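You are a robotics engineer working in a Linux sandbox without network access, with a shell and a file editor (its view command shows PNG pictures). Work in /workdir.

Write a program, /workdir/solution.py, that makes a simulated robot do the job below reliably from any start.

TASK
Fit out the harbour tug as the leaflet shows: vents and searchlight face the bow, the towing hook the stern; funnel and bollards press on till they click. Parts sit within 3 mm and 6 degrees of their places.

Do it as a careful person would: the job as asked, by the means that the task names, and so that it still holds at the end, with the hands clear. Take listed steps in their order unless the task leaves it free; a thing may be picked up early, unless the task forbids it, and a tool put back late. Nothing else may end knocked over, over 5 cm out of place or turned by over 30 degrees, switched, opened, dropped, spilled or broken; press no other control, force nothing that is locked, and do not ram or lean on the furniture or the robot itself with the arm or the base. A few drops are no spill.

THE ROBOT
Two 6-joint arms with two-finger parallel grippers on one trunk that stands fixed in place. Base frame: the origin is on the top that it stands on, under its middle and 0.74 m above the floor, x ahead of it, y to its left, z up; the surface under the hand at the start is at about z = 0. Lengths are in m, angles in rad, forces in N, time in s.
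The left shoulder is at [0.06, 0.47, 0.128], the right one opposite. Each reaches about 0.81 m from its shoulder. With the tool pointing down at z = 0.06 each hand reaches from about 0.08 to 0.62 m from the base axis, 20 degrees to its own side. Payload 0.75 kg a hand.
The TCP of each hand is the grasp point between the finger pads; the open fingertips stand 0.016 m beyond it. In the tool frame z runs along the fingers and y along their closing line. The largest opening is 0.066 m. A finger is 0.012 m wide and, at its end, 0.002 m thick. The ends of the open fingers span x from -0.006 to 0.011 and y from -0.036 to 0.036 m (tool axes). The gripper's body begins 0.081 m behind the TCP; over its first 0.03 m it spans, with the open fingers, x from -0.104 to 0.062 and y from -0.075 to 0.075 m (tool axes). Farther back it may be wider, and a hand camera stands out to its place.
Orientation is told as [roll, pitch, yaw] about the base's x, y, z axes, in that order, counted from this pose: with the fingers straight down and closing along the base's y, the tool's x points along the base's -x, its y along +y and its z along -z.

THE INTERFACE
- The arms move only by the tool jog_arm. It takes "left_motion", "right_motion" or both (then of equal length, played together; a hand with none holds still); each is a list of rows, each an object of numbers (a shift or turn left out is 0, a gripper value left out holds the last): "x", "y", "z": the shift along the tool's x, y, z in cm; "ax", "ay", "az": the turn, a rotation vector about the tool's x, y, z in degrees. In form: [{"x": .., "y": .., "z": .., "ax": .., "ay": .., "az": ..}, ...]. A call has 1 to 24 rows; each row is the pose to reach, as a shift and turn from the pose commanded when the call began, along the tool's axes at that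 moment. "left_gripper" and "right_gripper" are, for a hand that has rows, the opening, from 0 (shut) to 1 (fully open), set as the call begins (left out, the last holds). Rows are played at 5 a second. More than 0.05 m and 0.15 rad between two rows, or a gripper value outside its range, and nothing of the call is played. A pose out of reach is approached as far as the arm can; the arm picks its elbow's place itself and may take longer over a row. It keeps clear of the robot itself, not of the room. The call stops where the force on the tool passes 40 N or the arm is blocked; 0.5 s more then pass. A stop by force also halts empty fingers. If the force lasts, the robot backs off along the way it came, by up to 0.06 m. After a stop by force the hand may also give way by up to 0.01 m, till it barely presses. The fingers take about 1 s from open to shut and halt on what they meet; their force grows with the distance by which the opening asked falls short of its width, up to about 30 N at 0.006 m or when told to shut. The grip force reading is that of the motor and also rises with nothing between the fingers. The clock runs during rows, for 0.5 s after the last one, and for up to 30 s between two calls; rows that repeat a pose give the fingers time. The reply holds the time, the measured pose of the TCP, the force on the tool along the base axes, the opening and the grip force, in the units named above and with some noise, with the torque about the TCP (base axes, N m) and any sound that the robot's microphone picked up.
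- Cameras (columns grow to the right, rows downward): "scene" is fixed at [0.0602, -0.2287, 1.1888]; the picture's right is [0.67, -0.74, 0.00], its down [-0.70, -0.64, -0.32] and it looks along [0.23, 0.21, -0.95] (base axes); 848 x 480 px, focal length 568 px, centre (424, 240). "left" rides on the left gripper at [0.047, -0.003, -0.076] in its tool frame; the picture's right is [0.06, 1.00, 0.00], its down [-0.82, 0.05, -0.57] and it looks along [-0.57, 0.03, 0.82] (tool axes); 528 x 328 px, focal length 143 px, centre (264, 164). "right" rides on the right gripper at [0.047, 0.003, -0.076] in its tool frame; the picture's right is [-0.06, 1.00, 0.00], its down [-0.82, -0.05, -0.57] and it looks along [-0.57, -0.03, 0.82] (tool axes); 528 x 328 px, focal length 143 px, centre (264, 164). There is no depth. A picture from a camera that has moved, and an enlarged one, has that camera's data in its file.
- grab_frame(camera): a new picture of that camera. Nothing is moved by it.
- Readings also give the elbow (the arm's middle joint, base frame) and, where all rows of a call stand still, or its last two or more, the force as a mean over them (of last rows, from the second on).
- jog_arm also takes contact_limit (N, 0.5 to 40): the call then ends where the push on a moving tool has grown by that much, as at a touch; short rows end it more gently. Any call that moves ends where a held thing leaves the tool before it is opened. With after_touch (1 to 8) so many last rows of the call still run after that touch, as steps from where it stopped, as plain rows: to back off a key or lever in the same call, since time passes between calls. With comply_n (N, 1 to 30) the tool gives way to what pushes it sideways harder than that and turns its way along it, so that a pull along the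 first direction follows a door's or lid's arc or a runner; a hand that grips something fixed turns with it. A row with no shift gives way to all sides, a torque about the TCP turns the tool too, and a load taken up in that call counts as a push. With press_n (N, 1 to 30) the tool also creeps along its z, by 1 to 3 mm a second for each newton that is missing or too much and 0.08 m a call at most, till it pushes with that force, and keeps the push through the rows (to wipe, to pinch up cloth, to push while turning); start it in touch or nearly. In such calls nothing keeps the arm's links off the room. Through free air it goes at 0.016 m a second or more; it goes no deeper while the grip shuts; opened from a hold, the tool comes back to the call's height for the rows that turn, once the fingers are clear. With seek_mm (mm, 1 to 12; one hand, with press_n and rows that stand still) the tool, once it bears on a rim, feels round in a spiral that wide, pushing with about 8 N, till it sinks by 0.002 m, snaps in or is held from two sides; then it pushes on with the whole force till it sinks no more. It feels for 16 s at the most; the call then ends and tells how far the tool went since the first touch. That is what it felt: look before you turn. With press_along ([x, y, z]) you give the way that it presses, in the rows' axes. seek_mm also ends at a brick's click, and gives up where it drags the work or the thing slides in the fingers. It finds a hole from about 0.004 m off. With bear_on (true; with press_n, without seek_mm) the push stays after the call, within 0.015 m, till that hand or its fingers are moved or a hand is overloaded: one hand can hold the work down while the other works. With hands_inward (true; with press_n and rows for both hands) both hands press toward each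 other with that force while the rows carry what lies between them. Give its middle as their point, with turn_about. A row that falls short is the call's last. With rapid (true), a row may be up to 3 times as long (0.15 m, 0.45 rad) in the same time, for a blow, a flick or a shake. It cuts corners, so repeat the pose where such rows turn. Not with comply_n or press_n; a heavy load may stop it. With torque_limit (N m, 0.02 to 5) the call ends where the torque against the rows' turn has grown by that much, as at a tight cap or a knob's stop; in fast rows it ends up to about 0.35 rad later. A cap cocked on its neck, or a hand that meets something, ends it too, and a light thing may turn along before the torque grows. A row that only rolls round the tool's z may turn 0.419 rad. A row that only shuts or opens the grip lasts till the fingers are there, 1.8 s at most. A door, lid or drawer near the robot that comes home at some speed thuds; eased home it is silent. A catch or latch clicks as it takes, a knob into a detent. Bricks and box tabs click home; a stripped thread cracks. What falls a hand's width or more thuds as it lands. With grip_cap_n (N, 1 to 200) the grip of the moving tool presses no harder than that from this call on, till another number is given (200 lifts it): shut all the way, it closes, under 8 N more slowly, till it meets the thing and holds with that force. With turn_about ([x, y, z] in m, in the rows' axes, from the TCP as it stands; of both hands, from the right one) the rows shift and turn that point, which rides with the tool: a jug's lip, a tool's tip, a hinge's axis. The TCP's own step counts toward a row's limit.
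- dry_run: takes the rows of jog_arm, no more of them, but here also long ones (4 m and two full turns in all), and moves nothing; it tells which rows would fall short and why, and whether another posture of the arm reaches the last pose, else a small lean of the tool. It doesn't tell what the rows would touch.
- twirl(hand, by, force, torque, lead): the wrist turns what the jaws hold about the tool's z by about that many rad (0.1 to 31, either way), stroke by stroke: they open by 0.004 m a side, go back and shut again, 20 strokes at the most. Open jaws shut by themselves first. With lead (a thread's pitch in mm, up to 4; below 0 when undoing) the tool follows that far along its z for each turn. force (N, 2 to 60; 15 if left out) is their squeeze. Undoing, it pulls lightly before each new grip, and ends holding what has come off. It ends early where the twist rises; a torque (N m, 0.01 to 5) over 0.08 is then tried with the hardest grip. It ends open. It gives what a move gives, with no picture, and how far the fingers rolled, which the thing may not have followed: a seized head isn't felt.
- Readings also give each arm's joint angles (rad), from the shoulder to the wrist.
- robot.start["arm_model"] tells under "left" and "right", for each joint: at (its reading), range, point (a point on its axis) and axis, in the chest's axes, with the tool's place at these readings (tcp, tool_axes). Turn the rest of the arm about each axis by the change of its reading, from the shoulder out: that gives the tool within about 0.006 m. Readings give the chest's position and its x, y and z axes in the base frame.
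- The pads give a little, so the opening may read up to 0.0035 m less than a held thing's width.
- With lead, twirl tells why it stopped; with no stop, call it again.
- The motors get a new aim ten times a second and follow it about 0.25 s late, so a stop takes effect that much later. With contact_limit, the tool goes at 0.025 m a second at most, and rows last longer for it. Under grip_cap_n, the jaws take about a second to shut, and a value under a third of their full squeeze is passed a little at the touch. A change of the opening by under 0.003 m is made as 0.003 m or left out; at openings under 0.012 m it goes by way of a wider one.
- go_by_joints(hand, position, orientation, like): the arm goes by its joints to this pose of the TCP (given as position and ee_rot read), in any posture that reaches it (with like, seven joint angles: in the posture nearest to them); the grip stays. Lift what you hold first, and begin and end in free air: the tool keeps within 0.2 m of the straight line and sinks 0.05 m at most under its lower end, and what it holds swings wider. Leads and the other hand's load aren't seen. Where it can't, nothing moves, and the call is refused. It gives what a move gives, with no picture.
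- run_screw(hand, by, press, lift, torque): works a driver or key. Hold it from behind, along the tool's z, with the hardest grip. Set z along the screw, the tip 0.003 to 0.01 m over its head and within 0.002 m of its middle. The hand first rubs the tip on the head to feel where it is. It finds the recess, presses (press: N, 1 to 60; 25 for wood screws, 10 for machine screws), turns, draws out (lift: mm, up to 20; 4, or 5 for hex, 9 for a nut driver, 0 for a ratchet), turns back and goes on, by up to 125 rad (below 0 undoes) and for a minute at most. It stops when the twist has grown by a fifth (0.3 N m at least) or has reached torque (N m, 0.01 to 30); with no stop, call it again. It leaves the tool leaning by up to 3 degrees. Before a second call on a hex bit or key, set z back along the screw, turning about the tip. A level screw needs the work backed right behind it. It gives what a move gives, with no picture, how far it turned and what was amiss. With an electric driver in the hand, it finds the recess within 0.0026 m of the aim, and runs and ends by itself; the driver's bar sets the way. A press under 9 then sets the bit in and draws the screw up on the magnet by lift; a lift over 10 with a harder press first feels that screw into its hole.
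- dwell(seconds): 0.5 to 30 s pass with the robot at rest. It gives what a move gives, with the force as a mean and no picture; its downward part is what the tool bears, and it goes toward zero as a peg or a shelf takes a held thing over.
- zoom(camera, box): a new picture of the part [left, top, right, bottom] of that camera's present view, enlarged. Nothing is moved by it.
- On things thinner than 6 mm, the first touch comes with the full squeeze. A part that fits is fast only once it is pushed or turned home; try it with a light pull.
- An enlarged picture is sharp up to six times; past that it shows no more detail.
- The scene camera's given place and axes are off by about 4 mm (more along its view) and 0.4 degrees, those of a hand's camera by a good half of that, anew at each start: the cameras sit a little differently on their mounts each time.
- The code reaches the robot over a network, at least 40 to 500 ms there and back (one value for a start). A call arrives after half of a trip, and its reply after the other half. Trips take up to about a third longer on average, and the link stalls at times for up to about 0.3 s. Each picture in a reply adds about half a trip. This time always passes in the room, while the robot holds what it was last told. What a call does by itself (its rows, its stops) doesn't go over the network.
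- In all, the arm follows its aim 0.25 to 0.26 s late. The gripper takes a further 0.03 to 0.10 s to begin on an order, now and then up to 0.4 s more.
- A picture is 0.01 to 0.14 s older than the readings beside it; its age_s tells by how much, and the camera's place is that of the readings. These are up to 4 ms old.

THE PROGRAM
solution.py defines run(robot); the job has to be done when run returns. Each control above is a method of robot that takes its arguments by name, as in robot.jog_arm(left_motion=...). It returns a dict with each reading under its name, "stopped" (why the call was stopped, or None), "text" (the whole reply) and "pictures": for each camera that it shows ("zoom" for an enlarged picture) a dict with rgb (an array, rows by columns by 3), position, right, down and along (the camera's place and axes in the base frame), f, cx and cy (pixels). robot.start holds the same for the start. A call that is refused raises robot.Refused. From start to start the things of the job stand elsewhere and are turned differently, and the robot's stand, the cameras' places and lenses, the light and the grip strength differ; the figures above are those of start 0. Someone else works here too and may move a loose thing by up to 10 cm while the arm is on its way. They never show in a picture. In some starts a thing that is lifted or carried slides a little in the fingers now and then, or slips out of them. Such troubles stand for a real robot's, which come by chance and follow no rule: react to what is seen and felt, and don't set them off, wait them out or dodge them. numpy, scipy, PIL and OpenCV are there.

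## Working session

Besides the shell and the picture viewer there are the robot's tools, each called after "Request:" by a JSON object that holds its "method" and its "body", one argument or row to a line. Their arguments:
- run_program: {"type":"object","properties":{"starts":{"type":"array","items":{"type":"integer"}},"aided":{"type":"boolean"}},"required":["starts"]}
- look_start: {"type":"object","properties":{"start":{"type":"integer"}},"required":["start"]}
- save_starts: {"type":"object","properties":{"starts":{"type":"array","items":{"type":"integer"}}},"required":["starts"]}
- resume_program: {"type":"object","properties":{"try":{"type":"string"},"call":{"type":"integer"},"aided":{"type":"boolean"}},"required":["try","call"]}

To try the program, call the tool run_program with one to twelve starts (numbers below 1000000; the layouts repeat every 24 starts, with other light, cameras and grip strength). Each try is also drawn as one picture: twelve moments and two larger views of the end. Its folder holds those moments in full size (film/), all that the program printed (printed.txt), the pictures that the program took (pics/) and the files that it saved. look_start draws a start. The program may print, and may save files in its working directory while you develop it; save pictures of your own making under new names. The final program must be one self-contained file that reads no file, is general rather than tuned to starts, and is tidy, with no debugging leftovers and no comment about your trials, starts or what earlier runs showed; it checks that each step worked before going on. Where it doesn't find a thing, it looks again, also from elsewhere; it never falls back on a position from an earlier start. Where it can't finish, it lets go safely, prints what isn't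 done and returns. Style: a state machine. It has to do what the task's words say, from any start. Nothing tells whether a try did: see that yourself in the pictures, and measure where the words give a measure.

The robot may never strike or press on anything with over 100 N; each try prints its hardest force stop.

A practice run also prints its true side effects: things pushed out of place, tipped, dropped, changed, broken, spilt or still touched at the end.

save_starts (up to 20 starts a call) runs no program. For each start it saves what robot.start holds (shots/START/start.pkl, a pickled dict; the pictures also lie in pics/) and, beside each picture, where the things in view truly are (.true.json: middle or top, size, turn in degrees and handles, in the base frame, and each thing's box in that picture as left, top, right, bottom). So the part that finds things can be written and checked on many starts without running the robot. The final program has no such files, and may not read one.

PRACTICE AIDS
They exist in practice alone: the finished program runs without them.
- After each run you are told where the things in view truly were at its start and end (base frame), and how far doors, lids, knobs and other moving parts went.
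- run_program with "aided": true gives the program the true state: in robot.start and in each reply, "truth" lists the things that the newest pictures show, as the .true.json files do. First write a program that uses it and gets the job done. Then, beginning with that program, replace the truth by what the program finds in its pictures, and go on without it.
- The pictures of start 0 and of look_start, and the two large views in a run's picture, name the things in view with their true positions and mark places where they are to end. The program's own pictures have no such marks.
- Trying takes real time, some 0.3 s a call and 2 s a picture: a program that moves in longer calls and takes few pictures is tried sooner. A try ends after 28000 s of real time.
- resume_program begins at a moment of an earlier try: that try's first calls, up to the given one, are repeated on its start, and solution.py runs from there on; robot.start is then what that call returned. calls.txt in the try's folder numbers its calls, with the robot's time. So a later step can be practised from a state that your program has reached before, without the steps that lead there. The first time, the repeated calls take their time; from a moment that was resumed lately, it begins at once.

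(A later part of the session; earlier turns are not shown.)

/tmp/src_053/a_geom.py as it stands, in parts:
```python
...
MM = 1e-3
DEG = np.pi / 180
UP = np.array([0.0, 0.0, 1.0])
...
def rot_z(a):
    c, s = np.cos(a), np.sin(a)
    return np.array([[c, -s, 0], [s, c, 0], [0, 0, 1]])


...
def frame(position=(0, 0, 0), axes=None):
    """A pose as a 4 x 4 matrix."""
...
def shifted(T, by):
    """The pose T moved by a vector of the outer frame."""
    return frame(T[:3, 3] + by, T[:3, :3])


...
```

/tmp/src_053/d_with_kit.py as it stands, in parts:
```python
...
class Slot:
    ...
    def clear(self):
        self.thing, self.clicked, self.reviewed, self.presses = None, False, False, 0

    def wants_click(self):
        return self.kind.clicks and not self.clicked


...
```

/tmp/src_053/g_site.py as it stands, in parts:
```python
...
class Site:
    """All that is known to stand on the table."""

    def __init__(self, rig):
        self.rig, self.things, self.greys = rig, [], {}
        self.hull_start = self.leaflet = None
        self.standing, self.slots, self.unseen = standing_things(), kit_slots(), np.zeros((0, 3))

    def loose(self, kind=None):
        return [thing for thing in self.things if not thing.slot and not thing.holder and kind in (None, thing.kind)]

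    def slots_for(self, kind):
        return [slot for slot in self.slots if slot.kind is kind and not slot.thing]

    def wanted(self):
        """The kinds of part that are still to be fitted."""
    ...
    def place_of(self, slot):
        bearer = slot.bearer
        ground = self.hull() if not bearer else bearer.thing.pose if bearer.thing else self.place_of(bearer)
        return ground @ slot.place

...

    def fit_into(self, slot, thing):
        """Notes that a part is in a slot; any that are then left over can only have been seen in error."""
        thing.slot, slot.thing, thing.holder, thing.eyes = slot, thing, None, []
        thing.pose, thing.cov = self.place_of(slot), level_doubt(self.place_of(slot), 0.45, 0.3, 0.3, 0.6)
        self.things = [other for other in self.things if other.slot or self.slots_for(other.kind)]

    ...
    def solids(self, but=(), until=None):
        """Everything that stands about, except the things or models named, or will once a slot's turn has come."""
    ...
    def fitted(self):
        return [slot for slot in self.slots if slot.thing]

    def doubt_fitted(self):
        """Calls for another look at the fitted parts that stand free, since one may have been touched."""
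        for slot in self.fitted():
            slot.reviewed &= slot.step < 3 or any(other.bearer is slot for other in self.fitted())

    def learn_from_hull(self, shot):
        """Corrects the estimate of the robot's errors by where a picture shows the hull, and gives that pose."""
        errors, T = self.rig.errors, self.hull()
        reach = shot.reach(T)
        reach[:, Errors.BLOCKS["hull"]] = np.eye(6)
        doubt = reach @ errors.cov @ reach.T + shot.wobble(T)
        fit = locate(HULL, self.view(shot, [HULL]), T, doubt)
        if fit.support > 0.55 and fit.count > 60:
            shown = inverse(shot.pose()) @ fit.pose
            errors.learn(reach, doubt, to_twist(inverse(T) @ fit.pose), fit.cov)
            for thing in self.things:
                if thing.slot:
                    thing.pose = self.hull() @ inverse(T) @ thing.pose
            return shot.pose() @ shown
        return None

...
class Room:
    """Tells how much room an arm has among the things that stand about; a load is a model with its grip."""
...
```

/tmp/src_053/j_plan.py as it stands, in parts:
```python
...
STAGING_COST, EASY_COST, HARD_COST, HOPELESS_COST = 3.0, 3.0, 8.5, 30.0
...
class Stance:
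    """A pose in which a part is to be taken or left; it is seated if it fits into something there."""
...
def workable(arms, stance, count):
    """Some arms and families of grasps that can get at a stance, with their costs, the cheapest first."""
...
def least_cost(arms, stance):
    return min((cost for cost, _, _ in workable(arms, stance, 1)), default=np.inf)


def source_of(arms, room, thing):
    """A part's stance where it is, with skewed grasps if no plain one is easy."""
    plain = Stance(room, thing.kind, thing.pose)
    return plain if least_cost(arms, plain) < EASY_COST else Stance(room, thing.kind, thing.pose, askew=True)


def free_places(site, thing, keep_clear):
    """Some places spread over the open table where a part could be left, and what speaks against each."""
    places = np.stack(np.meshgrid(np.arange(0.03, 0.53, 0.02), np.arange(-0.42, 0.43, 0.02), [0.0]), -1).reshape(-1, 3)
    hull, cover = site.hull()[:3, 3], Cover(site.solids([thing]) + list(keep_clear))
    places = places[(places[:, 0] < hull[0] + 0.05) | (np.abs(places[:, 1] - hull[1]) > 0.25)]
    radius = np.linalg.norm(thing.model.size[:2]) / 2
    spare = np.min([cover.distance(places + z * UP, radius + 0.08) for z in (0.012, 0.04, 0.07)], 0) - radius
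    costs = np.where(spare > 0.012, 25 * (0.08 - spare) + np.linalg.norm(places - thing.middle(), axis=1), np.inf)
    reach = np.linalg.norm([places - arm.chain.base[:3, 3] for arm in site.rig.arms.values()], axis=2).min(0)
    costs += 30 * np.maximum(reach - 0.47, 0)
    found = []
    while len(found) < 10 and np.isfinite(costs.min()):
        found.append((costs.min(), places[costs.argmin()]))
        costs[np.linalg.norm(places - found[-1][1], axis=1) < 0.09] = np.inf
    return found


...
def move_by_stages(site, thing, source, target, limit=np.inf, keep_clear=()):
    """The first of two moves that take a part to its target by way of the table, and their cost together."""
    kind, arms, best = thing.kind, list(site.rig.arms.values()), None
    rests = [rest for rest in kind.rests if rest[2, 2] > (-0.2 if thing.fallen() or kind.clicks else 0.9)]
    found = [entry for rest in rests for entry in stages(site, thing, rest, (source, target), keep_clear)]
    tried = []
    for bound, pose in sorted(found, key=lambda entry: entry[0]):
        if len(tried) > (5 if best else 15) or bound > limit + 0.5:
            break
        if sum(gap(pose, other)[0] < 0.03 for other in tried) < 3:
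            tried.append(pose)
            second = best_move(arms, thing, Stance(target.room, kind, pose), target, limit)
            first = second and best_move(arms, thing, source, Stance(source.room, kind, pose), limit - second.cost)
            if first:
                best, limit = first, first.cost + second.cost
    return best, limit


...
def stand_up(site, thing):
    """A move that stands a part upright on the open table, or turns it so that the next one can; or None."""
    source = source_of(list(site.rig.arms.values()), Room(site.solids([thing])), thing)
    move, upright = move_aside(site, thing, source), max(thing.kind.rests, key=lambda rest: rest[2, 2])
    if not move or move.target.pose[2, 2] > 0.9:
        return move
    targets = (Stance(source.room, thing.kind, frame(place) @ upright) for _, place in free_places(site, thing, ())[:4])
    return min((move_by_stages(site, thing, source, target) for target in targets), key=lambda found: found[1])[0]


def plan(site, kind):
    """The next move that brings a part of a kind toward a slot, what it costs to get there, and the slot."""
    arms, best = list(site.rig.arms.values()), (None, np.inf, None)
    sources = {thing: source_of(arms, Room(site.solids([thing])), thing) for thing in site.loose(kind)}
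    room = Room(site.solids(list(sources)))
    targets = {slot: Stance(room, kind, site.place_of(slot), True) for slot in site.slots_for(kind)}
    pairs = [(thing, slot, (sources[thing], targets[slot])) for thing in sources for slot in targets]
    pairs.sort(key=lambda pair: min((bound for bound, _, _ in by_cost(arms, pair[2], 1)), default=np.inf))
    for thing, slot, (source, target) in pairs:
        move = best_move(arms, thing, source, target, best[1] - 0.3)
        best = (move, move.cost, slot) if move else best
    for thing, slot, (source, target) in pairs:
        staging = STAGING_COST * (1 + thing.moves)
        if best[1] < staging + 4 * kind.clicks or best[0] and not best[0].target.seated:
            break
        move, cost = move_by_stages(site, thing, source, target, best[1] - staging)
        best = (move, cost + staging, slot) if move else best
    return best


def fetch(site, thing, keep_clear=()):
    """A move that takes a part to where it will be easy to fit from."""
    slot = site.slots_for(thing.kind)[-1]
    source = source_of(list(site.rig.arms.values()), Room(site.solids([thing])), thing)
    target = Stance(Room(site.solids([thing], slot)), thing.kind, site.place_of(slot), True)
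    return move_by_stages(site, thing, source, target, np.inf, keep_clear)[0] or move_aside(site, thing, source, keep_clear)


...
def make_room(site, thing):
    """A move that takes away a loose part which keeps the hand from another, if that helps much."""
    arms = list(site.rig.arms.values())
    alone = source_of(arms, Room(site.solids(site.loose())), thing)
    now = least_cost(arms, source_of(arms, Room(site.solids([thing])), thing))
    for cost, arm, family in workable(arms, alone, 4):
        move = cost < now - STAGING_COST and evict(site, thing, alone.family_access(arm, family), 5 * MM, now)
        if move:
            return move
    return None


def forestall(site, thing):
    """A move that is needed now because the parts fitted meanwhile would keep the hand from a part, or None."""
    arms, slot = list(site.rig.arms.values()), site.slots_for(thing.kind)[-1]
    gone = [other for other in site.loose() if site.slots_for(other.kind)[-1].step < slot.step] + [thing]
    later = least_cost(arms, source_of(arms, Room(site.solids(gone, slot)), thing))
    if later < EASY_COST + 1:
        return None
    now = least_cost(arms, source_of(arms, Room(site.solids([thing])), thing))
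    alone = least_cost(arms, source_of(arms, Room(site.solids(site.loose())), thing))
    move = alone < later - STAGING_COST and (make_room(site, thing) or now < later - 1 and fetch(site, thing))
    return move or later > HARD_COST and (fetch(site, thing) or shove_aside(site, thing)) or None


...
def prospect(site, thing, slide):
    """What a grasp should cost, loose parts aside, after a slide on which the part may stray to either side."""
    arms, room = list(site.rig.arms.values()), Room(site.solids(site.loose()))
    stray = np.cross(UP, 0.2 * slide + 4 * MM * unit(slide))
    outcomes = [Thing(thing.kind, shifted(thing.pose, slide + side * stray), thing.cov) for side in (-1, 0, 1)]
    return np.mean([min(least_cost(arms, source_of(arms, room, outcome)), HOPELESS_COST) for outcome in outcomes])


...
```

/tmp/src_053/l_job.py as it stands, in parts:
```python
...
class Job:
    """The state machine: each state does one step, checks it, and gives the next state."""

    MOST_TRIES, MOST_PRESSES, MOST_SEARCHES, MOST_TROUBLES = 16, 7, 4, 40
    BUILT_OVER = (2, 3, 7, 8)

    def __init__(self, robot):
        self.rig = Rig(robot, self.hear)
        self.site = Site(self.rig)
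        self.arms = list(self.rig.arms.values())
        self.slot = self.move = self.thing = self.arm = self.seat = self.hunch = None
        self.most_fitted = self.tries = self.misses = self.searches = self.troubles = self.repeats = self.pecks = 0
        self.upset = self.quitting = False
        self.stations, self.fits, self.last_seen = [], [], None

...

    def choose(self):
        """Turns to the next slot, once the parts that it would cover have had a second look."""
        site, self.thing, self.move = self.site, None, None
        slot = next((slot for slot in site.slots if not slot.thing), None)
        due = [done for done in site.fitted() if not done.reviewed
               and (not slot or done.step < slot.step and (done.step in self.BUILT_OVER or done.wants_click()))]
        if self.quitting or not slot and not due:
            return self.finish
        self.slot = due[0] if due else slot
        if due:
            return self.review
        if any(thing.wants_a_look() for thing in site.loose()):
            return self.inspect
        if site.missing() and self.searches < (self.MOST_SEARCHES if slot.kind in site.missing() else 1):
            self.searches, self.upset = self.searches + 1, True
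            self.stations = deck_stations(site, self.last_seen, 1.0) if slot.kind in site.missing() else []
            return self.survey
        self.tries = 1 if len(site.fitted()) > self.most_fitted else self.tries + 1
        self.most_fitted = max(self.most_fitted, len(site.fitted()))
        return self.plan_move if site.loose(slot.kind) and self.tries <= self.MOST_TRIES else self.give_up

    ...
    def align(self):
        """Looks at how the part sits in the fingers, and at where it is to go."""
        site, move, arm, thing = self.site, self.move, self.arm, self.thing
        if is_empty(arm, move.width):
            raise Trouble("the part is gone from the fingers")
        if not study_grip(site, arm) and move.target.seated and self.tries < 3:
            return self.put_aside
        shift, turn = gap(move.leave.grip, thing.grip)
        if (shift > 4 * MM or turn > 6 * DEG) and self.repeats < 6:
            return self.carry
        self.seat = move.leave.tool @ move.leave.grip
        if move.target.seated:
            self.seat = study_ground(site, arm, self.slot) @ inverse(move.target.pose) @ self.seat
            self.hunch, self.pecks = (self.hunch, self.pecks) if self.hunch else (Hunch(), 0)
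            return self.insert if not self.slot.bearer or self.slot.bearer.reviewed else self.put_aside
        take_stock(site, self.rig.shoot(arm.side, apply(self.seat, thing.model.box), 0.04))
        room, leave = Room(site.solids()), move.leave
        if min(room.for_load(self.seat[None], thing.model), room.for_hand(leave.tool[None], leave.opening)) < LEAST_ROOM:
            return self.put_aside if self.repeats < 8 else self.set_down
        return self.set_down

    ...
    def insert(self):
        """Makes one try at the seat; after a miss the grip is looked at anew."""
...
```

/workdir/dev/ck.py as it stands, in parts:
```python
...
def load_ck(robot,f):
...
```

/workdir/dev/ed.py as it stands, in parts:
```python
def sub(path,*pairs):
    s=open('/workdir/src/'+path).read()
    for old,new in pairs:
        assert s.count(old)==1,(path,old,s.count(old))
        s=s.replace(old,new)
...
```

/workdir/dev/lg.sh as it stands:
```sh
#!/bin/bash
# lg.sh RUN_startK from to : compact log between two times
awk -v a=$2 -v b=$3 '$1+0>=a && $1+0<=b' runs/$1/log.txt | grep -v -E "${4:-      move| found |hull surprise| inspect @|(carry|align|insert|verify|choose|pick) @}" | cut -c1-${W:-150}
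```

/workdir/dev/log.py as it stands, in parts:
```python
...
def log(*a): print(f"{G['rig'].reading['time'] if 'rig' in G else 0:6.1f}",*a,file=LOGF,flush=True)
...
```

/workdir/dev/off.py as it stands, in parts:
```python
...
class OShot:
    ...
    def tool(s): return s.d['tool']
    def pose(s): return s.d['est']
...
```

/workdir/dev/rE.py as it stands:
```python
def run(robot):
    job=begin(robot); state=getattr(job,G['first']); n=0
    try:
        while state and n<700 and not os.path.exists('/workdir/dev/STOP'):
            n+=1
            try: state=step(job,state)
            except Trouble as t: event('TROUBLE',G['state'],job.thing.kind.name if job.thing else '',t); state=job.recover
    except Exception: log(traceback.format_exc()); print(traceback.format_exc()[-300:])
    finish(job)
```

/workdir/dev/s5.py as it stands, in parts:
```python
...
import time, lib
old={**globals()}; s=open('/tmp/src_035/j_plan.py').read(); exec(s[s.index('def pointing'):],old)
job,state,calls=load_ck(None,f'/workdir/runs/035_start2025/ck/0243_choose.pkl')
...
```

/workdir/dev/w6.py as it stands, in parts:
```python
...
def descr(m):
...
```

```bash
cd /workdir; ls runs/052_start3217/ck | tail -32 | tr '\n' ' '; cat dev/off.py; cat > dev/x1.py <<'E'
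from w6 import *
import glob
for f in sorted(glob.glob('/workdir/runs/052_start3217/ck/*_choose.pkl')):
    job=load_ck(None,f)[0]; site=job.site
    if len(site.fitted())==15: break
print(f)
for slot in site.slots[13:15]:
  for tw_,dz in ((12,0),(-12,0.5),(8,-0.5)):
    t=slot.thing; keep=t.pose
    t.pose=shifted(t.pose@frame(axes=rot_z(tw_*DEG)),dz*MM*UP); slot.thing=None; t.slot=None
    m,c,s=plan(site,t.kind)
    print(descr(m),round(c,1),m.target.seated,[(x/MM).round() for x in m.take.loaded],round(np.arccos(-m.take.tool[2,2])/DEG))
    t.pose=keep; slot.thing=t; t.slot=slot
E
python3 dev/x1.py
```

```text
0804_choose.pkl 0816_align.pkl 0842_verify.pkl 0845_choose.pkl 0854_align.pkl 0865_verify.pkl 0867_choose.pkl 0869_verify.pkl 0871_choose.pkl 0872_verify.pkl 0874_choose.pkl 0876_verify.pkl 0878_choose.pkl 0879_verify.pkl 0881_choose.pkl 0881_verify.pkl 0883_choose.pkl 0885_verify.pkl 0887_choose.pkl 0887_verify.pkl 0889_choose.pkl 0889_verify.pkl 0892_choose.pkl 0893_verify.pkl 0896_choose.pkl 0896_verify.pkl 0899_choose.pkl 0899_verify.pkl 0902_choose.pkl 0904_verify.pkl 0906_choose.pkl start.pkl # offline stand-ins for Site / Shot from saved pictures
from refit import *
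import time
SLOTS=kit_slots(); KINDS=list(dict.fromkeys(s.kind for s in SLOTS)); KIND={k.name:k for k in KINDS}
KIND['tug searchlight']=KIND['searchlight']; KIND['deck bollard']=KIND['bollard']
class FakeRobot:
    def __init__(s,st): s.start=st
RIG=Rig(FakeRobot(load("/workdir/shots/0/start.pkl")),print)
class OShot:
    def __init__(s,f):
        s.d=d=load(f) if isinstance(f,str) else f; s.name=f; s.camera=d['cam']; s.view=View(d); s.arm=RIG.arms.get(s.camera); s.opening=d['opening']
        s.postures={RIG.arms[h]:p for h,p in d['arms']}
    def tool(s): return s.d['tool']
    def pose(s): return s.d['est']
    def wobble(s,T): return Shot.wobble(s,T)
    def doubt(s,T): A=adjoint(inverse(T)); return A@s.d['doubt0']@A.T+Shot.wobble(s,T)
def osite(d):
    site=Site(RIG); site.hull_start=d['hull']; site.leaflet=d['leaflet']; return site
G={}; exec(open('/workdir/dev/ck.py').read())
Job.g=Job.hear
def ck(run,n=None):
    fs=sorted(glob.glob(f'/workdir/runs/{run}*/ck/[0-9]*.pkl')); f=fs[-1] if n is None else [f for f in fs if int(os.path.basename(f)[:4])==n][-1]
    return load_ck(None,f)[0]
/workdir/runs/052_start3217/ck/0688_choose.pkl
('cowl vent', 'left', 13, np.float64(2.2)) 3.2 True [array([45.,  0.,  3.]), array([45.,  0., 28.])] 0
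('cowl vent', 'left', 13, np.float64(1.9)) 3.0 True [array([45.,  0.,  3.]), array([45.,  0., 28.])] 0
('cowl vent', 'left', 13, np.float64(2.5)) 3.5 True [array([45.,  0.,  3.]), array([45.,  0., 28.])] 0
('cowl vent', 'left', 13, np.float64(2.2)) 3.2 True [array([-45.,   0.,   3.]), array([-45.,   0.,  28.])] 0
('cowl vent', 'left', 13, np.float64(1.9)) 3.0 True [array([ 0., 45.,  3.]), array([ 0., 45., 28.])] 0
('cowl vent', 'left', 13, np.float64(2.5)) 6.9 False [array([-45.,   0.,   3.]), array([-45.,   0.,  28.])] 0
```

```bash
cd /workdir; cat dev/ed.py; cat > /tmp/e1.py <<'E'
import sys; sys.path.insert(0,'/workdir/dev')
from ed import *
sub('g_site.py',
('''        for slot in self.fitted():
            slot.reviewed &= slot.step < 3 or any(other.bearer is slot for other in self.fitted())
''','''        for slot in self.fitted():
            if slot.step > 2 and all(other.bearer is not slot for other in self.fitted()):
                slot.reviewed, slot.doubted = False, True
'''),
('''    def fit_into(self, slot, thing):''','''    def lodged(self, thing):
        """Whether a loose part stands on a stud or in a recess, so that it can only be drawn straight up."""
        shifts = [(thing.pose - self.place_of(slot))[:3, 3] for slot in self.slots if not slot.thing]
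        return thing.pose[2, 2] > 0.9 and any(np.linalg.norm(shift * [1, 1, 0.5]) < 8 * MM for shift in shifts)

    def fit_into(self, slot, thing):'''))
sub('d_with_kit.py',
('''        self.thing, self.clicked, self.reviewed, self.presses = None, False, False, 0
''','''        self.thing, self.presses = None, 0
        self.clicked = self.reviewed = self.doubted = False
'''))
sub('j_plan.py',
('''def source_of(arms, room, thing):
    """A part's stance where it is, with skewed grasps if no plain one is easy."""
    plain = Stance(room, thing.kind, thing.pose)
    return plain if least_cost(arms, plain) < EASY_COST else Stance(room, thing.kind, thing.pose, askew=True)
''','''def source_of(site, thing, gone=(), until=None):
    """A part's stance where it is, maybe with others gone or at a slot's turn, with skewed grasps if no plain one is easy."""
    room, lodged = Room(site.solids([thing, *gone], until)), site.lodged(thing)
    square = Stance(room, thing.kind, thing.pose, lodged)
    return square if least_cost(site.arms, square) < EASY_COST else Stance(room, thing.kind, thing.pose, lodged, True)


def cost_to_take(site, thing, gone=(), until=None):
    return least_cost(site.arms, source_of(site, thing, gone, until))
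'''),
('''    source = source_of(list(site.rig.arms.values()), Room(site.solids([thing])), thing)
    move, upright''','''    source = source_of(site, thing)
    move, upright'''),
('''{thing: source_of(arms, Room(site.solids([thing])), thing) for''','''{thing: source_of(site, thing) for'''),
('''    slot = site.slots_for(thing.kind)[-1]
    source = source_of(list(site.rig.arms.values()), Room(site.solids([thing])), thing)
''','''    slot, source = site.slots_for(thing.kind)[-1], source_of(site, thing)
'''),
('''    arms = list(site.rig.arms.values())
    alone = source_of(arms, Room(site.solids(site.loose())), thing)
    now = least_cost(arms, source_of(arms, Room(site.solids([thing])), thing))
    for cost, arm, family in workable(arms, alone, 4):''','''    alone, now = source_of(site, thing, site.loose()), cost_to_take(site, thing)
    for cost, arm, family in workable(site.arms, alone, 4):'''),
('''    arms, slot = list(site.rig.arms.values()), site.slots_for(thing.kind)[-1]
    gone = [other for other in site.loose() if site.slots_for(other.kind)[-1].step < slot.step] + [thing]
    later = least_cost(arms, source_of(arms, Room(site.solids(gone, slot)), thing))
''','''    slot = site.slots_for(thing.kind)[-1]
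    gone = [other for other in site.loose() if site.slots_for(other.kind)[-1].step < slot.step]
    later = cost_to_take(site, thing, gone, slot)
'''),
('''    now = least_cost(arms, source_of(arms, Room(site.solids([thing])), thing))
    alone = least_cost(arms, source_of(arms, Room(site.solids(site.loose())), thing))
''','''    now, alone = cost_to_take(site, thing), cost_to_take(site, thing, site.loose())
'''),
('''    arms, room = list(site.rig.arms.values()), Room(site.solids(site.loose()))
    stray''','''    stray'''),
('''min(least_cost(arms, source_of(arms, room, outcome)), HOPELESS_COST)''','''min(cost_to_take(site, outcome, site.loose()), HOPELESS_COST)'''))
sub('l_job.py',
('''    def choose(self):
        """Turns to the next slot, once the parts that it would cover have had a second look."""
        site, self.thing, self.move = self.site, None, None
        slot = next((slot for slot in site.slots if not slot.thing), None)
        due = [done for done in site.fitted() if not done.reviewed
               and (not slot or done.step < slot.step and (done.step in self.BUILT_OVER or done.wants_click()))]
''','''    def choose(self):
        """Turns to the next slot, once the parts that it would cover have had a second look."""
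        site, self.thing, self.move = self.site, None, None
        slot = next((slot for slot in site.slots if not slot.thing), None)
        due = site.due_before(slot)
'''),
('''    BUILT_OVER = (2, 3, 7, 8)
''',''),
('''        self.arms = list(self.rig.arms.values())
''','''        self.arms = self.site.arms
'''),
('''            return self.insert if not self.slot.bearer or self.slot.bearer.reviewed else self.put_aside
''','''            return self.put_aside if self.slot.bearer and site.due_before(self.slot) else self.insert
'''))
sub('g_site.py',
('''    """All that is known to stand on the table."""

    def __init__(self, rig):
        self.rig, self.things, self.greys = rig, [], {}
''','''    """All that is known to stand on the table."""

    BUILT_OVER = (2, 3, 7, 8)

    def __init__(self, rig):
        self.rig, self.arms, self.things, self.greys = rig, list(rig.arms.values()), [], {}
'''),
('''    def learn_from_hull(self, shot):''','''    def due_before(self, slot):
        """The filled slots that need a second look before another is filled, or before the job ends."""
        return [done for done in self.fitted() if not done.reviewed and (
            not slot or done.doubted and done.bearer
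            or done.step < slot.step and (done.step in self.BUILT_OVER or done.wants_click()))]

    def learn_from_hull(self, shot):'''))
E
python3 /tmp/e1.py; sed -i 's/list(site\.rig\.arms\.values())/site.arms/g; s/site\.rig\.arms\.values()/site.arms/g' src/*.py; grep -n "rig.arms\|arms = \|arms, " src/*.py | cut -c1-170; cat dev/ck.py; cat dev/mk.sh
```

```text
def sub(path,*pairs):
    s=open('/workdir/src/'+path).read()
    for old,new in pairs:
        assert s.count(old)==1,(path,old,s.count(old))
        s=s.replace(old,new)
    open('/workdir/src/'+path,'w').write(s)
def between(path,a,b,new):
    s=open('/workdir/src/'+path).read(); assert s.count(a)==1,(path,a,s.count(a)); i=s.index(a); j=s.index(b,i+1) if b else len(s)
    open('/workdir/src/'+path,'w').write(s[:i]+new+s[j:])
src/e_arm.py:191:                for arm in self.rig.arms.values():
src/f_rig.py:13:        self.arms = arms
src/f_rig.py:44:        self.arm = rig.arms.get(camera)
src/f_rig.py:45:        self.postures = {arm: (arm.joints(), arm.opening()) for arm in rig.arms.values() if arm is not self.arm}
src/f_rig.py:88:        self.arms = {side: Arm(self, side) for side in SIDES}
src/g_site.py:91:        self.rig, self.arms, self.things, self.greys = rig, list(rig.arms.values()), [], {}
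src/i_find.py:327:    if camera in rig.arms:
src/j_plan.py:201:def by_cost(arms, stances, most):
src/j_plan.py:208:def best_move(arms, thing, source, target, limit=np.inf):
src/j_plan.py:211:    for bound, arm, family in by_cost(arms, (source, target), 80):
src/j_plan.py:222:def workable(arms, stance, count):
src/j_plan.py:225:    for bound, arm, family in by_cost(arms, [stance], 120):
src/j_plan.py:234:def least_cost(arms, stance):
src/j_plan.py:235:    return min((cost for cost, _, _ in workable(arms, stance, 1)), default=np.inf)
src/j_plan.py:242:    return square if least_cost(site.arms, square) < EASY_COST else Stance(room, thing.kind, thing.pose, lodged, True)
src/j_plan.py:246:    return least_cost(site.arms, source_of(site, thing, gone, until))
src/j_plan.py:285:    kind, arms, best = thing.kind, site.arms, None
src/j_plan.py:294:            second = best_move(arms, thing, Stance(target.room, kind, pose), target, limit)
src/j_plan.py:295:            first = second and best_move(arms, thing, source, Stance(source.room, kind, pose), limit - second.cost)
src/j_plan.py:305:            move = best_move(site.arms, thing, source, Stance(source.room, thing.kind, pose))
src/j_plan.py:323:    arms, best = site.arms, (None, np.inf, None)
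src/j_plan.py:328:    pairs.sort(key=lambda pair: min((bound for bound, _, _ in by_cost(arms, pair[2], 1)), default=np.inf))
src/j_plan.py:330:        move = best_move(arms, thing, source, target, best[1] - 0.3)
src/j_plan.py:364:    for cost, arm, family in workable(site.arms, alone, 4):
src/l_job.py:13:        self.arms = self.site.arms
import pickle,os,types,shutil
def save_ck(job,state,f):
    kinds={id(s.kind):('kind',s.kind.name) for s in job.site.slots}; kinds.update({id(s.kind.model):('model',s.kind.name) for s in job.site.slots})
    kinds[id(job.rig.robot)]=('robot',''); kinds[id(job.site.standing)]=('standing','')
    class P(pickle.Pickler):
        def persistent_id(s,o):
            if isinstance(o,(type,types.FunctionType)) and globals().get(o.__name__) is o: return ('global',o.__name__)
            return kinds.get(id(o))
    os.makedirs(os.path.dirname(f),exist_ok=True); job.rig.reading.pop('pictures',None)
    P(open(f,'wb')).dump((job,state,G.get('calls',0)))
def load_ck(robot,f):
    start=pickle.load(open(os.path.dirname(f)+'/start.pkl','rb')); fake=types.SimpleNamespace(start=start); fresh=Job(fake)
    if robot is not None: os.makedirs('ck',exist_ok=True); shutil.copy(os.path.dirname(f)+'/start.pkl','ck/start.pkl')
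    K={s.kind.name:s.kind for s in fresh.site.slots}
    class U(pickle.Unpickler):
        def persistent_load(s,p):
            a,n=p; return {'global':lambda:globals()[n],'kind':lambda:K[n],'model':lambda:K[n].model,'robot':lambda:robot or fake,'standing':lambda:fresh.site.standing}[a]()
    job,state,calls=U(open(f,'rb')).load(); th=Thing(fresh.site.slots[0].kind,np.eye(4),None)
    for o,n in [(job,fresh),(job.site,fresh.site),(job.rig,fresh.rig),*zip(job.arms,fresh.arms),*zip(job.site.slots,fresh.site.slots)]+[(t,th) for t in job.site.things]:
        for k,v in vars(n).items():
            if not hasattr(o,k): setattr(o,k,v)
    if robot is not None: job.rig.reading.update({k:v for k,v in robot.start.items() if k!='pictures'})
    return job,state,calls
#!/bin/bash
# usage: mk.sh script.py  -> solution.py = src + script
cd /workdir; cat src/[a-y]_*.py "$@" > solution.py
```

```bash
cd /workdir; sed -i 's/    if robot is not None: job.rig.reading.update/    job.site.arms=job.arms\n&/' dev/ck.py; head -5 dev/refit.py; python3 dev/x1.py
cat > dev/inj1.py <<'E'
_ss=study_seated; INJ={}
def study_seated(site,shot,thing,seat):
    r=_ss(site,shot,thing,seat); k=site.slots.index(thing.slot) if thing.slot else -1
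    if not thing.kind.clicks and INJ.get(k,0)<3 and r.seated:
        INJ[k]=INJ.get(k,0)+1; r.seated=False; thing.slot.presses=2; log('   INJECT',thing.kind.name)
    return r
E
rm -f dev/STOP; dev/mk.sh dev/log.py dev/inj1.py dev/rE.py
```

```text
from lib import *
from bundle import bundle, show
import inspect
exec(open('dev/kinds0.py').read())
def dview(f,extra=()):
/workdir/runs/052_start3217/ck/0688_choose.pkl
('cowl vent', 'left', 13, np.float64(0.7)) 1.7 True [array([ 0.,  0., 33.])] 0
('cowl vent', 'left', 13, np.float64(0.4)) 1.5 True [array([ 0.,  0., 33.])] 0
('cowl vent', 'left', 13, np.float64(1.0)) 2.0 True [array([ 0.,  0., 33.])] 0
('cowl vent', 'left', 13, np.float64(0.7)) 1.7 True [array([ 0.,  0., 33.])] 0
('cowl vent', 'left', 13, np.float64(0.4)) 1.5 True [array([ 0.,  0., 33.])] 0
('cowl vent', 'left', 13, np.float64(1.0)) 5.4 False [array([ 0.,  0., 33.])] 0
```

Request:
{"method": "run_program", "body": {
  "starts": [3241,3242]
}}

```text
start 3241: the program ran to its end; ended at 2519 s after 1768 calls; force stops 1, the hardest at 48 N; side effects: none; picture: runs/054_start3241/film.png
truly, at the start (base frame, m): ballast weight middle [0.21, 0.341, 0.011], turned 164.0 degrees; drive motor middle [0.057, 0.148, 0.014], turned 134.0 degrees; battery pack middle [0.483, 0.123, 0.013], turned 29.0 degrees; radio receiver middle [0.287, 0.1, 0.011], turned -126.0 degrees; engine casing middle [0.414, 0.354, 0.023], turned 121.0 degrees; cowl vent middle [0.264, 0.341, 0.021], turned -173.0 degrees; cowl vent middle [0.1, 0.348, 0.021], turned 92.0 degrees; deckhouse middle [0.345, -0.264, 0.025], turned -85.0 degrees; wheelhouse middle [0.208, -0.11, 0.02], turned -124.0 degrees; wheelhouse roof middle [0.179, -0.309, 0.01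], turned 26.0 degrees; tug searchlight middle [0.22, -0.022, 0.013], turned 93.0 degrees; mast middle [0.552, -0.3, 0.065], turned 1.0 degrees; anchor winch middle [0.429, -0.186, 0.015], turned 47.0 degrees; towing post middle [0.496, -0.016, 0.014], turned -146.0 degrees; lifeboat middle [0.228, 0.248, 0.013], turned 137.0 degrees; funnel middle [0.489, 0.043, 0.016], turned 155.0 degrees
truly, at the end (base frame, m): engine casing middle [0.369, 0.109, 0.087], turned -90.0 degrees; cowl vent middle [0.351, 0.132, 0.121], turned -91.0 degrees; cowl vent middle [0.388, 0.132, 0.121], turned -90.0 degrees; deckhouse middle [0.37, 0.008, 0.089], turned -90.0 degrees; wheelhouse middle [0.37, 0.006, 0.13], turned 91.0 degrees; wheelhouse roof middle [0.37, 0.012, 0.153], turned 91.0 degrees; tug searchlight middle [0.209, -0.08, 0.013], turned 150.0 degrees; mast middle [0.552, -0.3, 0.065], turned 1.0 degrees; anchor winch middle [0.37, -0.105, 0.093], turned 90.0 degrees; towing post middle [0.37, 0.174, 0.092], turned -90.0 degrees; lifeboat middle [0.37, 0.225, 0.091], turned -90.0 degrees; funnel middle [0.369, 0.089, 0.131], turned -169.0 degrees; deck bollard middle [0.41, -0.072, 0.089], turned 171.0 degrees; deck bollard middle [0.333, 0.215, 0.089], turned -31.0 degrees; deck bollard middle [0.407, 0.215, 0.089], turned -18.0 degrees; deck bollard middle [0.33, -0.072, 0.089], turned 2.0 degrees
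fitted 16 time 2517.9 real 2746 cpu 253

start 3242: the program ran to its end; ended at 2228 s after 1792 calls; force stops 1, the hardest at 40 N; side effects: tugboat mast is still touched; picture: runs/054_start3242/film.png
truly, at the start (base frame, m): ballast weight middle [0.125, -0.012, 0.011], turned 100.0 degrees; drive motor middle [0.274, 0.407, 0.014], turned 7.0 degrees; battery pack middle [0.496, -0.105, 0.013], turned 117.0 degrees; radio receiver middle [0.167, -0.349, 0.011], turned 153.0 degrees; engine casing middle [0.463, 0.346, 0.023], turned -39.0 degrees; cowl vent middle [0.491, 0.14, 0.021], turned -39.0 degrees; cowl vent middle [0.495, 0.21, 0.021], turned 157.0 degrees; deckhouse middle [0.493, 0.005, 0.025], turned -13.0 degrees; wheelhouse middle [0.259, -0.357, 0.02], turned -151.0 degrees; wheelhouse roof middle [0.211, -0.203, 0.01], turned 91.0 degrees; tug searchlight middle [0.204, -0.097, 0.013], turned 109.0 degrees; mast middle [0.448, -0.222, 0.065], turned -137.0 degrees; anchor winch middle [0.094, -0.159, 0.015], turned -4.0 degrees; towing post middle [0.154, 0.321, 0.014], turned 54.0 degrees; lifeboat middle [0.2, -0.045, 0.013], turned -150.0 degrees; funnel middle [0.252, 0.264, 0.016], turned 148.0 degrees
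truly, at the end (base frame, m): engine casing middle [0.37, 0.108, 0.087], turned -90.0 degrees; cowl vent middle [0.389, 0.131, 0.121], turned -90.0 degrees; cowl vent middle [0.353, 0.132, 0.121], turned -90.0 degrees; deckhouse middle [0.371, 0.007, 0.089], turned -90.0 degrees; wheelhouse middle [0.371, -0.009, 0.126], turned 89.0 degrees; wheelhouse roof middle [0.37, -0.008, 0.15], turned 89.0 degrees; tug searchlight middle [0.37, -0.009, 0.164], turned -91.0 degrees; mast middle [0.372, -0.061, 0.179], turned -90.0 degrees; anchor winch middle [0.37, -0.105, 0.093], turned -90.0 degrees; towing post middle [0.37, 0.174, 0.092], turned -90.0 degrees; lifeboat middle [0.37, 0.225, 0.091], turned 90.0 degrees; funnel middle [0.37, 0.088, 0.131], turned -140.0 degrees; deck bollard middle [0.333, 0.215, 0.089], turned 24.0 degrees; deck bollard middle [0.33, -0.072, 0.089], turned -38.0 degrees; deck bollard middle [0.407, 0.215, 0.089], turned -175.0 degrees; deck bollard middle [0.41, -0.072, 0.089], turned -176.0 degrees
fitted 19 time 2228.4 real 2463 cpu 193
```

```bash
cd /workdir; sed -i 's/n<700/n<1500/' dev/rE.py; for k in 3241 3242; do cut -c1-170 runs/054_start$k/events.txt; grep -E "^ *[0-9.]+ approach" runs/054_start$k/log.txt | awk '{print $1,$4,$5,$(NF-4),$(NF-3)}' | tr '\n' ';' | cut -c1-2500; echo; done
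```

```text
178s mend drive motor
258s mend ballast weight
335s mend battery pack
455s    #129 seated False radio receiver sup0.83 n192 tint0.69 sh1.00 s92 [-1.2 -0.9 -0.2  1.  -0.7  0. ] v [-461.]
455s mend radio receiver
466s    grasp False radio receiver w 26.6 of 22.0
469s look_about radio receiver
590s mend engine casing
654s mend deckhouse
1052s mend anchor winch
1144s mend lifeboat
1266s mend towing post
1350s mend cowl vent
1382s TROUBLE pick cowl vent stopped in row 3 (left hand): the force on the tool passed its limit at 48 N (the readings are from after the stop); the commanded pose is no
1505s mend cowl vent
1558s    #376 seated False cowl vent sup0.12 n253 tint0.00 sh1.00 s-71 [ 0.3  2.1  6.7 -4.   0.5 -1.1] v [-568. -725. -655.]
1566s    #379 seated False cowl vent sup0.15 n238 tint0.08 sh1.00 s-48 [-1.6  2.3  7.6 -9.5 -6.3 -1.6] v [-557. -729. -652.]
1569s    #382 seated False cowl vent sup0.15 n242 tint0.01 sh1.00 s-62 [-0.6 -0.2  2.8  8.8 -4.3  0.6] v [-547. -724. -642.]
1569s mend cowl vent
1569s look_about cowl vent
1587s    #391 seated False engine casing sup0.62 n357 tint0.83 sh0.90 s314 [ 3.  -3.9 14.3  0.4  0.4 -2.3] v [-4725. -2247. -4672.]
1595s    #393 seated False engine casing sup0.83 n502 tint0.70 sh1.00 s425 [ 3.  -3.2 14.1  0.3  0.3 -2.4] v [-4723. -2265. -4668.]
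1599s    #395 seated False engine casing sup0.80 n627 tint0.86 sh1.00 s543 [ 2.9 -3.9 14.3 -0.1  0.3 -2.3] v [-4672. -2241. -4612.]
1599s mend engine casing
1672s look_about cowl vent
1979s mend wheelhouse
2138s mend wheelhouse roof
2329s mend searchlight
2393s    #609 seated False wheelhouse roof sup0.28 n262 tint0.64 sh1.00 s-16 [-0.2  2.   3.1  4.1  0.2 -0.8] v [-907.]
2396s    #612 seated False wheelhouse roof sup0.20 n360 tint0.58 sh1.00 s-60 [-2.6 -1.   0.9  0.3 -0.4 -2.1] v [-911.]
2405s    #615 seated False wheelhouse roof sup0.34 n277 tint0.48 sh1.00 s-12 [-2.1 -1.9 -0.2  0.2 -0.3 -0.6] v [-925.]
2405s mend wheelhouse roof
2405s look_about wheelhouse roof
2430s    #629 seated False wheelhouse sup0.36 n350 tint0.43 sh0.70 s18 [ -0.3  -2.2  10.  -10.5   2.4   4.3] v [-1610.]
2434s    #632 seated False wheelhouse sup0.27 n372 tint0.51 sh0.61 s8 [ 0.8  1.3  8.7 -9.4 -6.5 -7.8] v [-1639.]
2436s    #635 seated False wheelhouse sup0.31 n336 tint0.30 sh0.53 s-20 [-0.7  2.3  4.2 -3.1 -1.6 -0.1] v [-1670.]
2436s mend wheelhouse
2436s look_about wheelhouse
134.0 drive motor seat [;178.1 drive motor c0.0] seat;210.8 ballast weight c0.0] seat;258.5 ballast weight c0.0] seat;290.5 battery pack c0.1] seat;334.6 battery pack c0.0] seat;368.3 radio receiver c1.2] stage;416.2 radio receiver c0.1] seat;455.1 radio receiver c0.0] seat;468.8 radio receiver c0.1] seat;529.4 engine casing c0.0] seat;589.9 engine casing c0.0] seat;612.5 deckhouse right seat [;654.5 deckhouse left c0.1] seat;689.4 bollard left c2.3] stage;719.5 bollard left c0.0] seat;763.9 bollard right stage [;795.6 bollard right seat [;840.3 bollard left c0.0] stage;869.5 bollard left c2.7] seat;911.0 bollard left c0.0] stage;942.3 bollard right seat [;1017.6 anchor winch seat [;1066.7 anchor winch seat [;1105.1 lifeboat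 left c0.0] seat;1155.1 lifeboat left c0.0] seat;1195.1 towing post c0.1] stage;1225.7 towing post c0.0] seat;1276.4 towing post c0.0] seat;1313.0 cowl vent c0.7] seat;1361.4 cowl vent c0.2] stage;1370.5 cowl vent c0.2] stage;1409.1 cowl vent c0.7] seat;1452.3 cowl vent c0.7] seat;1515.5 cowl vent c0.2] stage;1524.8 cowl vent c0.2] stage;1599.1 engine casing c0.0] stage;1652.1 cowl vent c0.6] stage;1672.0 engine casing c0.0] seat;1716.2 cowl vent c0.7] seat;1757.7 cowl vent c0.3] stage;1810.3 cowl vent c4.4] seat;1849.2 funnel left c0.0] stage;1878.6 funnel left c1.7] seat;1926.9 wheelhouse right seat [;1990.4 wheelhouse right c0.1] seat;2036.8 wheelhouse right seat [;2084.9 wheelhouse roof seat [;2153.9 wheelhouse roof c0.3] seat;2205.7 wheelhouse roof seat [;2267.3 searchlight right c0.6] seat;2345.2 searchlight right c0.5] seat;

158s TROUBLE carry drive motor stopped in row 6 (left hand): the held thing left the tool; the commanded pose is now the measured one
160s find_dropped drive motor
166s look_about drive motor
233s mend drive motor
272s    grasp False ballast weight w 0.0 of 26.0
276s look_about ballast weight
311s mend ballast weight
378s mend battery pack
454s    #177 seated False radio receiver sup0.74 n230 tint0.46 sh1.00 s76 [-1.2 -1.2 -0.4 -0.  -0.9  0.4] v [-455.]
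454s mend radio receiver
488s    #187 seated False radio receiver sup0.74 n226 tint0.48 sh1.00 s77 [-1.3 -0.8 -0.7  0.1 -1.  -0. ] v [-786.]
502s mend radio receiver
597s mend engine casing
669s mend deckhouse
972s mend anchor winch
1063s mend lifeboat
1151s mend towing post
1177s TROUBLE pick towing post stopped in row 2 (left hand): the force on the tool passed its limit at 40 N (the readings are from after the stop); the commanded pose is 
1252s mend cowl vent
1320s grip not seen cowl vent 390
1329s    #393 seated False cowl vent sup0.00 n0 tint0.00 sh0.00 s0 [0. 0. 0. 0. 0. 0.] v [-123.  -82. -107.]
1329s feel cowl vent
1385s    grasp False cowl vent w 36.8 of 13.0
1388s look_about cowl vent
1496s mend cowl vent
1541s    #444 seated False cowl vent sup0.73 n244 tint0.69 sh1.00 s106 [ 1.  -1.4  8.6 -4.8  5.5 -3.6] v [-366. -365. -370.]
1549s    #447 seated False cowl vent sup0.72 n253 tint0.75 sh1.00 s97 [ 2.2 -1.8  8.8 -4.9  5.2 -3.4] v [-350. -383. -413.]
1552s    #450 seated False cowl vent sup0.59 n259 tint0.32 sh1.00 s35 [ 2.1 -2.3  8.1 -5.1  5.1 -3.4] v [-365. -431. -432.]
1552s mend cowl vent
1562s    #452 seated False engine casing sup0.64 n293 tint0.83 sh0.84 s272 [-3.5 -4.9 12.  -4.7  5.  -3.6] v [-4602. -1923. -4624.]
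1569s    #454 seated False engine casing sup0.72 n409 tint0.87 sh0.96 s423 [-3.2 -3.2 13.5 -4.3  5.  -3.9] v [-4644. -1955. -4693.]
1572s    #456 seated False engine casing sup0.65 n407 tint0.87 sh0.95 s392 [-2.7 -4.8 13.3 -4.8  5.2 -4. ] v [-4627. -1906. -4694.]
1572s mend engine casing
1798s mend wheelhouse
1921s mend wheelhouse roof
2062s mend searchlight
2202s mend mast
139.3 drive motor c0.0] seat;166.1 drive motor c1.7] stage;195.1 drive motor c0.0] seat;232.7 drive motor c0.0] seat;259.0 ballast weight c0.2] seat;275.9 ballast weight c0.0] seat;310.8 ballast weight c0.0] seat;339.2 battery pack seat [;377.8 battery pack c0.0] seat;410.7 radio receiver seat [;453.9 radio receiver c0.2] seat;501.8 radio receiver c0.2] seat;551.6 engine casing c0.0] seat;597.4 engine casing c0.0] seat;625.8 deckhouse left c0.3] seat;669.0 deckhouse left c0.1] seat;707.1 bollard left c2.6] seat;758.1 bollard right c3.4] seat;810.8 bollard right c3.5] seat;862.7 bollard left c0.2] stage;888.8 bollard left c2.7] seat;930.7 anchor winch seat [;986.3 anchor winch seat [;1021.3 lifeboat left c0.0] seat;1074.1 lifeboat left c0.0] seat;1110.9 towing post c0.0] seat;1161.4 towing post c0.1] seat;1206.3 cowl vent c0.7] seat;1260.6 cowl vent c1.2] seat;1342.7 cowl vent c3.0] seat;1398.5 cowl vent c0.7] seat;1441.5 cowl vent c0.7] seat;1497.8 cowl vent c0.2] stage;1507.1 cowl vent c0.2] stage;1571.5 engine casing c0.6] seat;1612.1 cowl vent c0.7] seat;1645.3 cowl vent c0.7] seat;1654.5 cowl vent c0.7] seat;1686.7 cowl vent c0.7] seat;1719.5 funnel left c2.8] seat;1752.1 wheelhouse right seat [;1800.6 wheelhouse right c0.3] seat;1847.5 wheelhouse right c0.3] seat;1881.5 wheelhouse roof seat [;1932.6 wheelhouse roof c0.3] seat;1976.5 wheelhouse roof c0.3] seat;2019.6 searchlight right c0.5] seat;2074.8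 searchlight right c0.5] seat;2118.9 searchlight left c0.6] seat;2162.7 mast right seat [;2208.7 mast right c0.1] seat;2217.5 mast right c0.1] seat;
```

```bash
cd /workdir; W=190 dev/lg.sh 054_start3241 1369 1392 "hull surprise| found "; echo; W=190 dev/lg.sh 054_start3241 1524 1545 "hull surprise| found "; echo;  W=190 dev/lg.sh 054_start3242 1161 1182 "hull surprise| found "; echo; W=190 dev/lg.sh 054_start3242 1507 1530 "hull surprise| found "; echo; W=190 dev/lg.sh 054_start3241 2345 2375 "hull surprise| found "
```

```text
1370.5    #332 confirm cowl vent sup0.73 n131 tint0.43 sh1.00 s55 [-0.7 -0.7  0.8 -0.7  0.4 -0.7]
1370.5 approach @960 cowl vent left w13 [0d o22 c2.0 side sk0|0d o22 c0.2] stage [389. 131. 122.]
1371.9    #333 confirm cowl vent sup0.74 n147 tint0.55 sh1.00 s75 [ 0.6 -0.1  0.6 -0.3  0.1 -0.3]
1371.9 pick @962
1373.3       move [-1.6 -0.2 -0.1  0.3  0.   0.3]  
1374.5       move [ 1.4  0.5 -0.7 -0.   0.2  0. ]  
1375.6       move [ 1.5  0.5  0.5 -0.2  0.1 -0. ]  
1380.4    grasp True cowl vent w 12.4 of 13.0
1381.7    STOP jog_arm stopped in row 3 (left hand): the force on the tool passed its limit at 48 N (the readings are from after the stop); the commanded pose is now the measured one
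1381.7       move [-39.2  -1.   -3.3   2.9   4.   -0.9]  
1381.7 EVENT TROUBLE pick cowl vent stopped in row 3 (left hand): the force on the tool passed its limit at 48 N (the readings are from after the stop); the commanded pose is now the measure
1381.7 recover @968
1386.8 carry @972
1390.3 align @973
1390.3    #334 grip sup0.61 n174 tint0.47 sh1.00 s39 [-0.5  0.2 -0.6  1.4 -1.1 -0.2] w 12.4
1390.3 set_down @975
1392.0       move [ 0.3 -0.3 -0.5 -0.1 -0.2  0.3]  

1524.8    #367 confirm cowl vent sup0.69 n132 tint0.83 sh1.00 s82 [ 0.1  0.   0.1 -0.  -0.8 -0.3]
1524.8 approach @1066 cowl vent left w13 [1d o22 c2.3 side sk0|0d o22 c0.2] stage [354. 131. 121.]
1526.2    #368 confirm cowl vent sup0.72 n140 tint0.87 sh1.00 s96 [ 0.6 -0.1  0.  -0.   0.1 -0.2]
1526.2 pick @1068
1527.5       move [-0.4  0.1  1.2  0.  -0.   0. ]  
1528.8       move [-0.2 -0.1  2.  -0.2 -0.1  0. ]  
1529.8       move [ 0.5 -0.9  0.4 -0.2 -0.1 -0. ]  
1534.6    grasp True cowl vent w 12.2 of 13.0
1535.9       move [13.6  4.8  4.  -0.1 -1.3  1.2]  
1537.0       move [ 0.4  0.2 -0.6 -0.3  0.1  0. ]  
1537.0 carry @1075
1540.7 align @1076
1540.7    #369 grip sup0.81 n165 tint0.66 sh1.00 s67 [  6.    0.1   2.8   0.2 -17.6   0.5] w 12.2
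1540.7 carry @1077
1542.3 align @1078
1542.3    #370 grip sup0.82 n184 tint0.83 sh1.00 s76 [-0.   0.1 -0.  -0.1 -0.  -0.1] w 12.2
1542.3 set_down @1080
1544.1       move [-0.6  0.9 -1.4  0.1 -0.1  0.1]  

1161.4 verify @910
1161.4    ground [ 0.1 -0.  -0.1 -0.  -0.   0. ]
1161.4    #343 seated True deckhouse sup0.86 n466 tint0.77 sh0.89 s499 [-1.  -0.1  0.5  0.1  0.   0.1] v [-7940. -4648. -7670.]
1161.4 choose @912
1161.4 plan_move @912
1161.4 approach @912 towing post left w14 [1d o14 c0.2 sk0|0d o14 c0.1] seat [374. 176.  92.]
1168.5    #344 confirm towing post sup0.71 n93 tint0.82 sh1.00 s60 [-0.   0.3 -0.1  0.8 -0.5 -0.7]
1168.5 pick @915
1169.6       move [ 1.5 -0.1  1.2 -0.2 -0.  -0. ]  
1170.7       move [-0.4  1.1 -1.   0.  -0.1  0.2]  
1171.4       move [-0.2  0.2  0.4 -0.  -0.1  0.2]  
1175.4    grasp True towing post w 13.0 of 14.0
1176.6    STOP jog_arm stopped in row 2 (left hand): the force on the tool passed its limit at 40 N (the readings are from after the stop); the commanded pose is now the measured one
1176.6       move [16.5 -8.2  0.4 -1.2 -2.1  0.5]  
1176.6 EVENT TROUBLE pick towing post stopped in row 2 (left hand): the force on the tool passed its limit at 40 N (the readings are from after the stop); the commanded pose is now the measu
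1176.6 recover @921
1181.4 carry @925

1507.1    #435 confirm cowl vent sup0.70 n129 tint0.67 sh1.00 s69 [ 0.5  0.6 -0.2 -0.2  0.3  0.1]
1507.1 approach @1181 cowl vent left w13 [0d o22 c2.2 side sk0|0d o22 c0.2] stage [357. 134. 121.]
1508.9    #436 confirm cowl vent sup0.62 n138 tint0.77 sh1.00 s70 [ 0.1 -0.  -0.2  0.1 -0.3  0.3]
1508.9 pick @1183
1510.2       move [-0.3  1.4  0.2 -0.   0.1  0.1]  
1511.4       move [ 1.7 -1.1 -0.4 -0.  -0.1  0.1]  
1512.2       move [ 0.5 -0.1 -0.1 -0.1 -0.1  0. ]  
1516.8    grasp True cowl vent w 12.4 of 13.0
1518.0       move [11.2  4.8  2.1 -0.2 -1.1  0.6]  
1519.0       move [-1.1 -2.2  0.4 -0.  -0.   0. ]  
1519.0 carry @1190
1522.5 align @1191
1522.5    #437 grip sup0.70 n201 tint0.09 sh0.99 s25 [ 1.  -0.1 -3.2  0.9 33.9 -0.1] w 12.4
1522.5 carry @1192
1525.9 align @1193
1525.9    #438 grip sup0.82 n195 tint0.04 sh0.99 s42 [ 0.6  0.1  0.7 -0.8 -0.6  0. ] w 12.4
1525.9 set_down @1195
1527.1       move [ 0.1 -0.  -1.7  0.1 -0.  -0.2]  
1528.1       move [ 0.5 -0.5  1.  -0.1 -0.4 -0.4] push 1 [-0.7, -0.6, 11.4]
1528.1    bear 1.0 left 1.0 at [ 0.7 -0.5  0.  -0.1 -0.4 -0.4]
1528.9       move [ 0.5 -0.4  0.1 -0.2 -0.2  0. ] push 0 [2.0, -9.5, -4.6]

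2345.2 verify @1630
2345.2    ground [-0.4  0.1 -0.  -0.  -0.  -0.3]
2345.2    #590 seated True wheelhouse roof sup0.81 n202 tint0.84 sh0.81 s109 [ 0.4 -0.3  0.4  0.6 -0.1 -0.2] v [-904.]
2345.2 choose @1633
2345.2 plan_move @1633
2345.2 approach @1633 searchlight right w15 [22d o14 c0.5 sk0|22d o14 c0.5] seat [371.  -9. 164.]
2350.8    #591 confirm searchlight sup0.66 n164 tint0.91 sh0.99 s97 [-0.5  0.3  0.6 -0.3 -0.1  0.2]
2350.8 pick @1635
2352.1       move [ 0.7 -0.7 -0.6  0.1  0.1 -0.2]  
2353.2       move [ 0.9 -0.4  0.5  0.   0.2  0.1]  
2354.2       move [ 0.2 -1.2  0.2  0.   0.2 -0. ]  
2358.4    grasp True searchlight w 13.3 of 15.0
2359.7       move [ 2.1 -2.4  2.5 -0.  -0.2 -0. ]  
2360.8       move [ 0.3  0.1 -0.9  0.3 -0.3  0.2]  
2360.8 carry @1642
2361.9 align @1643
2361.9    #592 grip sup0.65 n312 tint0.83 sh0.99 s96 [-0.6  0.  -4.7  0.2 11.5 -0.7] w 13.3
2361.9 carry @1644
2363.4 align @1645
2363.4    #593 grip sup0.64 n292 tint0.77 sh0.99 s89 [-0.  -0.   0.2 -0.2  0.4  0.3] w 13.3
2363.4    ground [ 0.   0.   0.   0.  -0.   0.1]
2363.4 put_aside @1648
2363.4 carry @1648
2369.8 align @1649
2369.8    #596 grip sup0.68 n296 tint0.68 sh0.99 s87 [ 0.3  0.  -0.5 -0.4  0.5 -0.2] w 13.3
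2369.8 set_down @1651
2371.3       move [ 0.6 -1.  -0.6 -0.3 -0.2  0. ]  
2372.4       move [ 0.6  0.6  1.5  0.1 -0.   0.1] push 1 [-0.8, 1.2, 10.6]
2372.4    bear 1.0 left 1.5 at [ 0.6  0.7  0.5  0.1 -0.   0.1]
2373.3       move [ 0.4  0.9  0.1  0.1 -0.  -0.1] push 0 [0.9, 14.3, -5.2]
```

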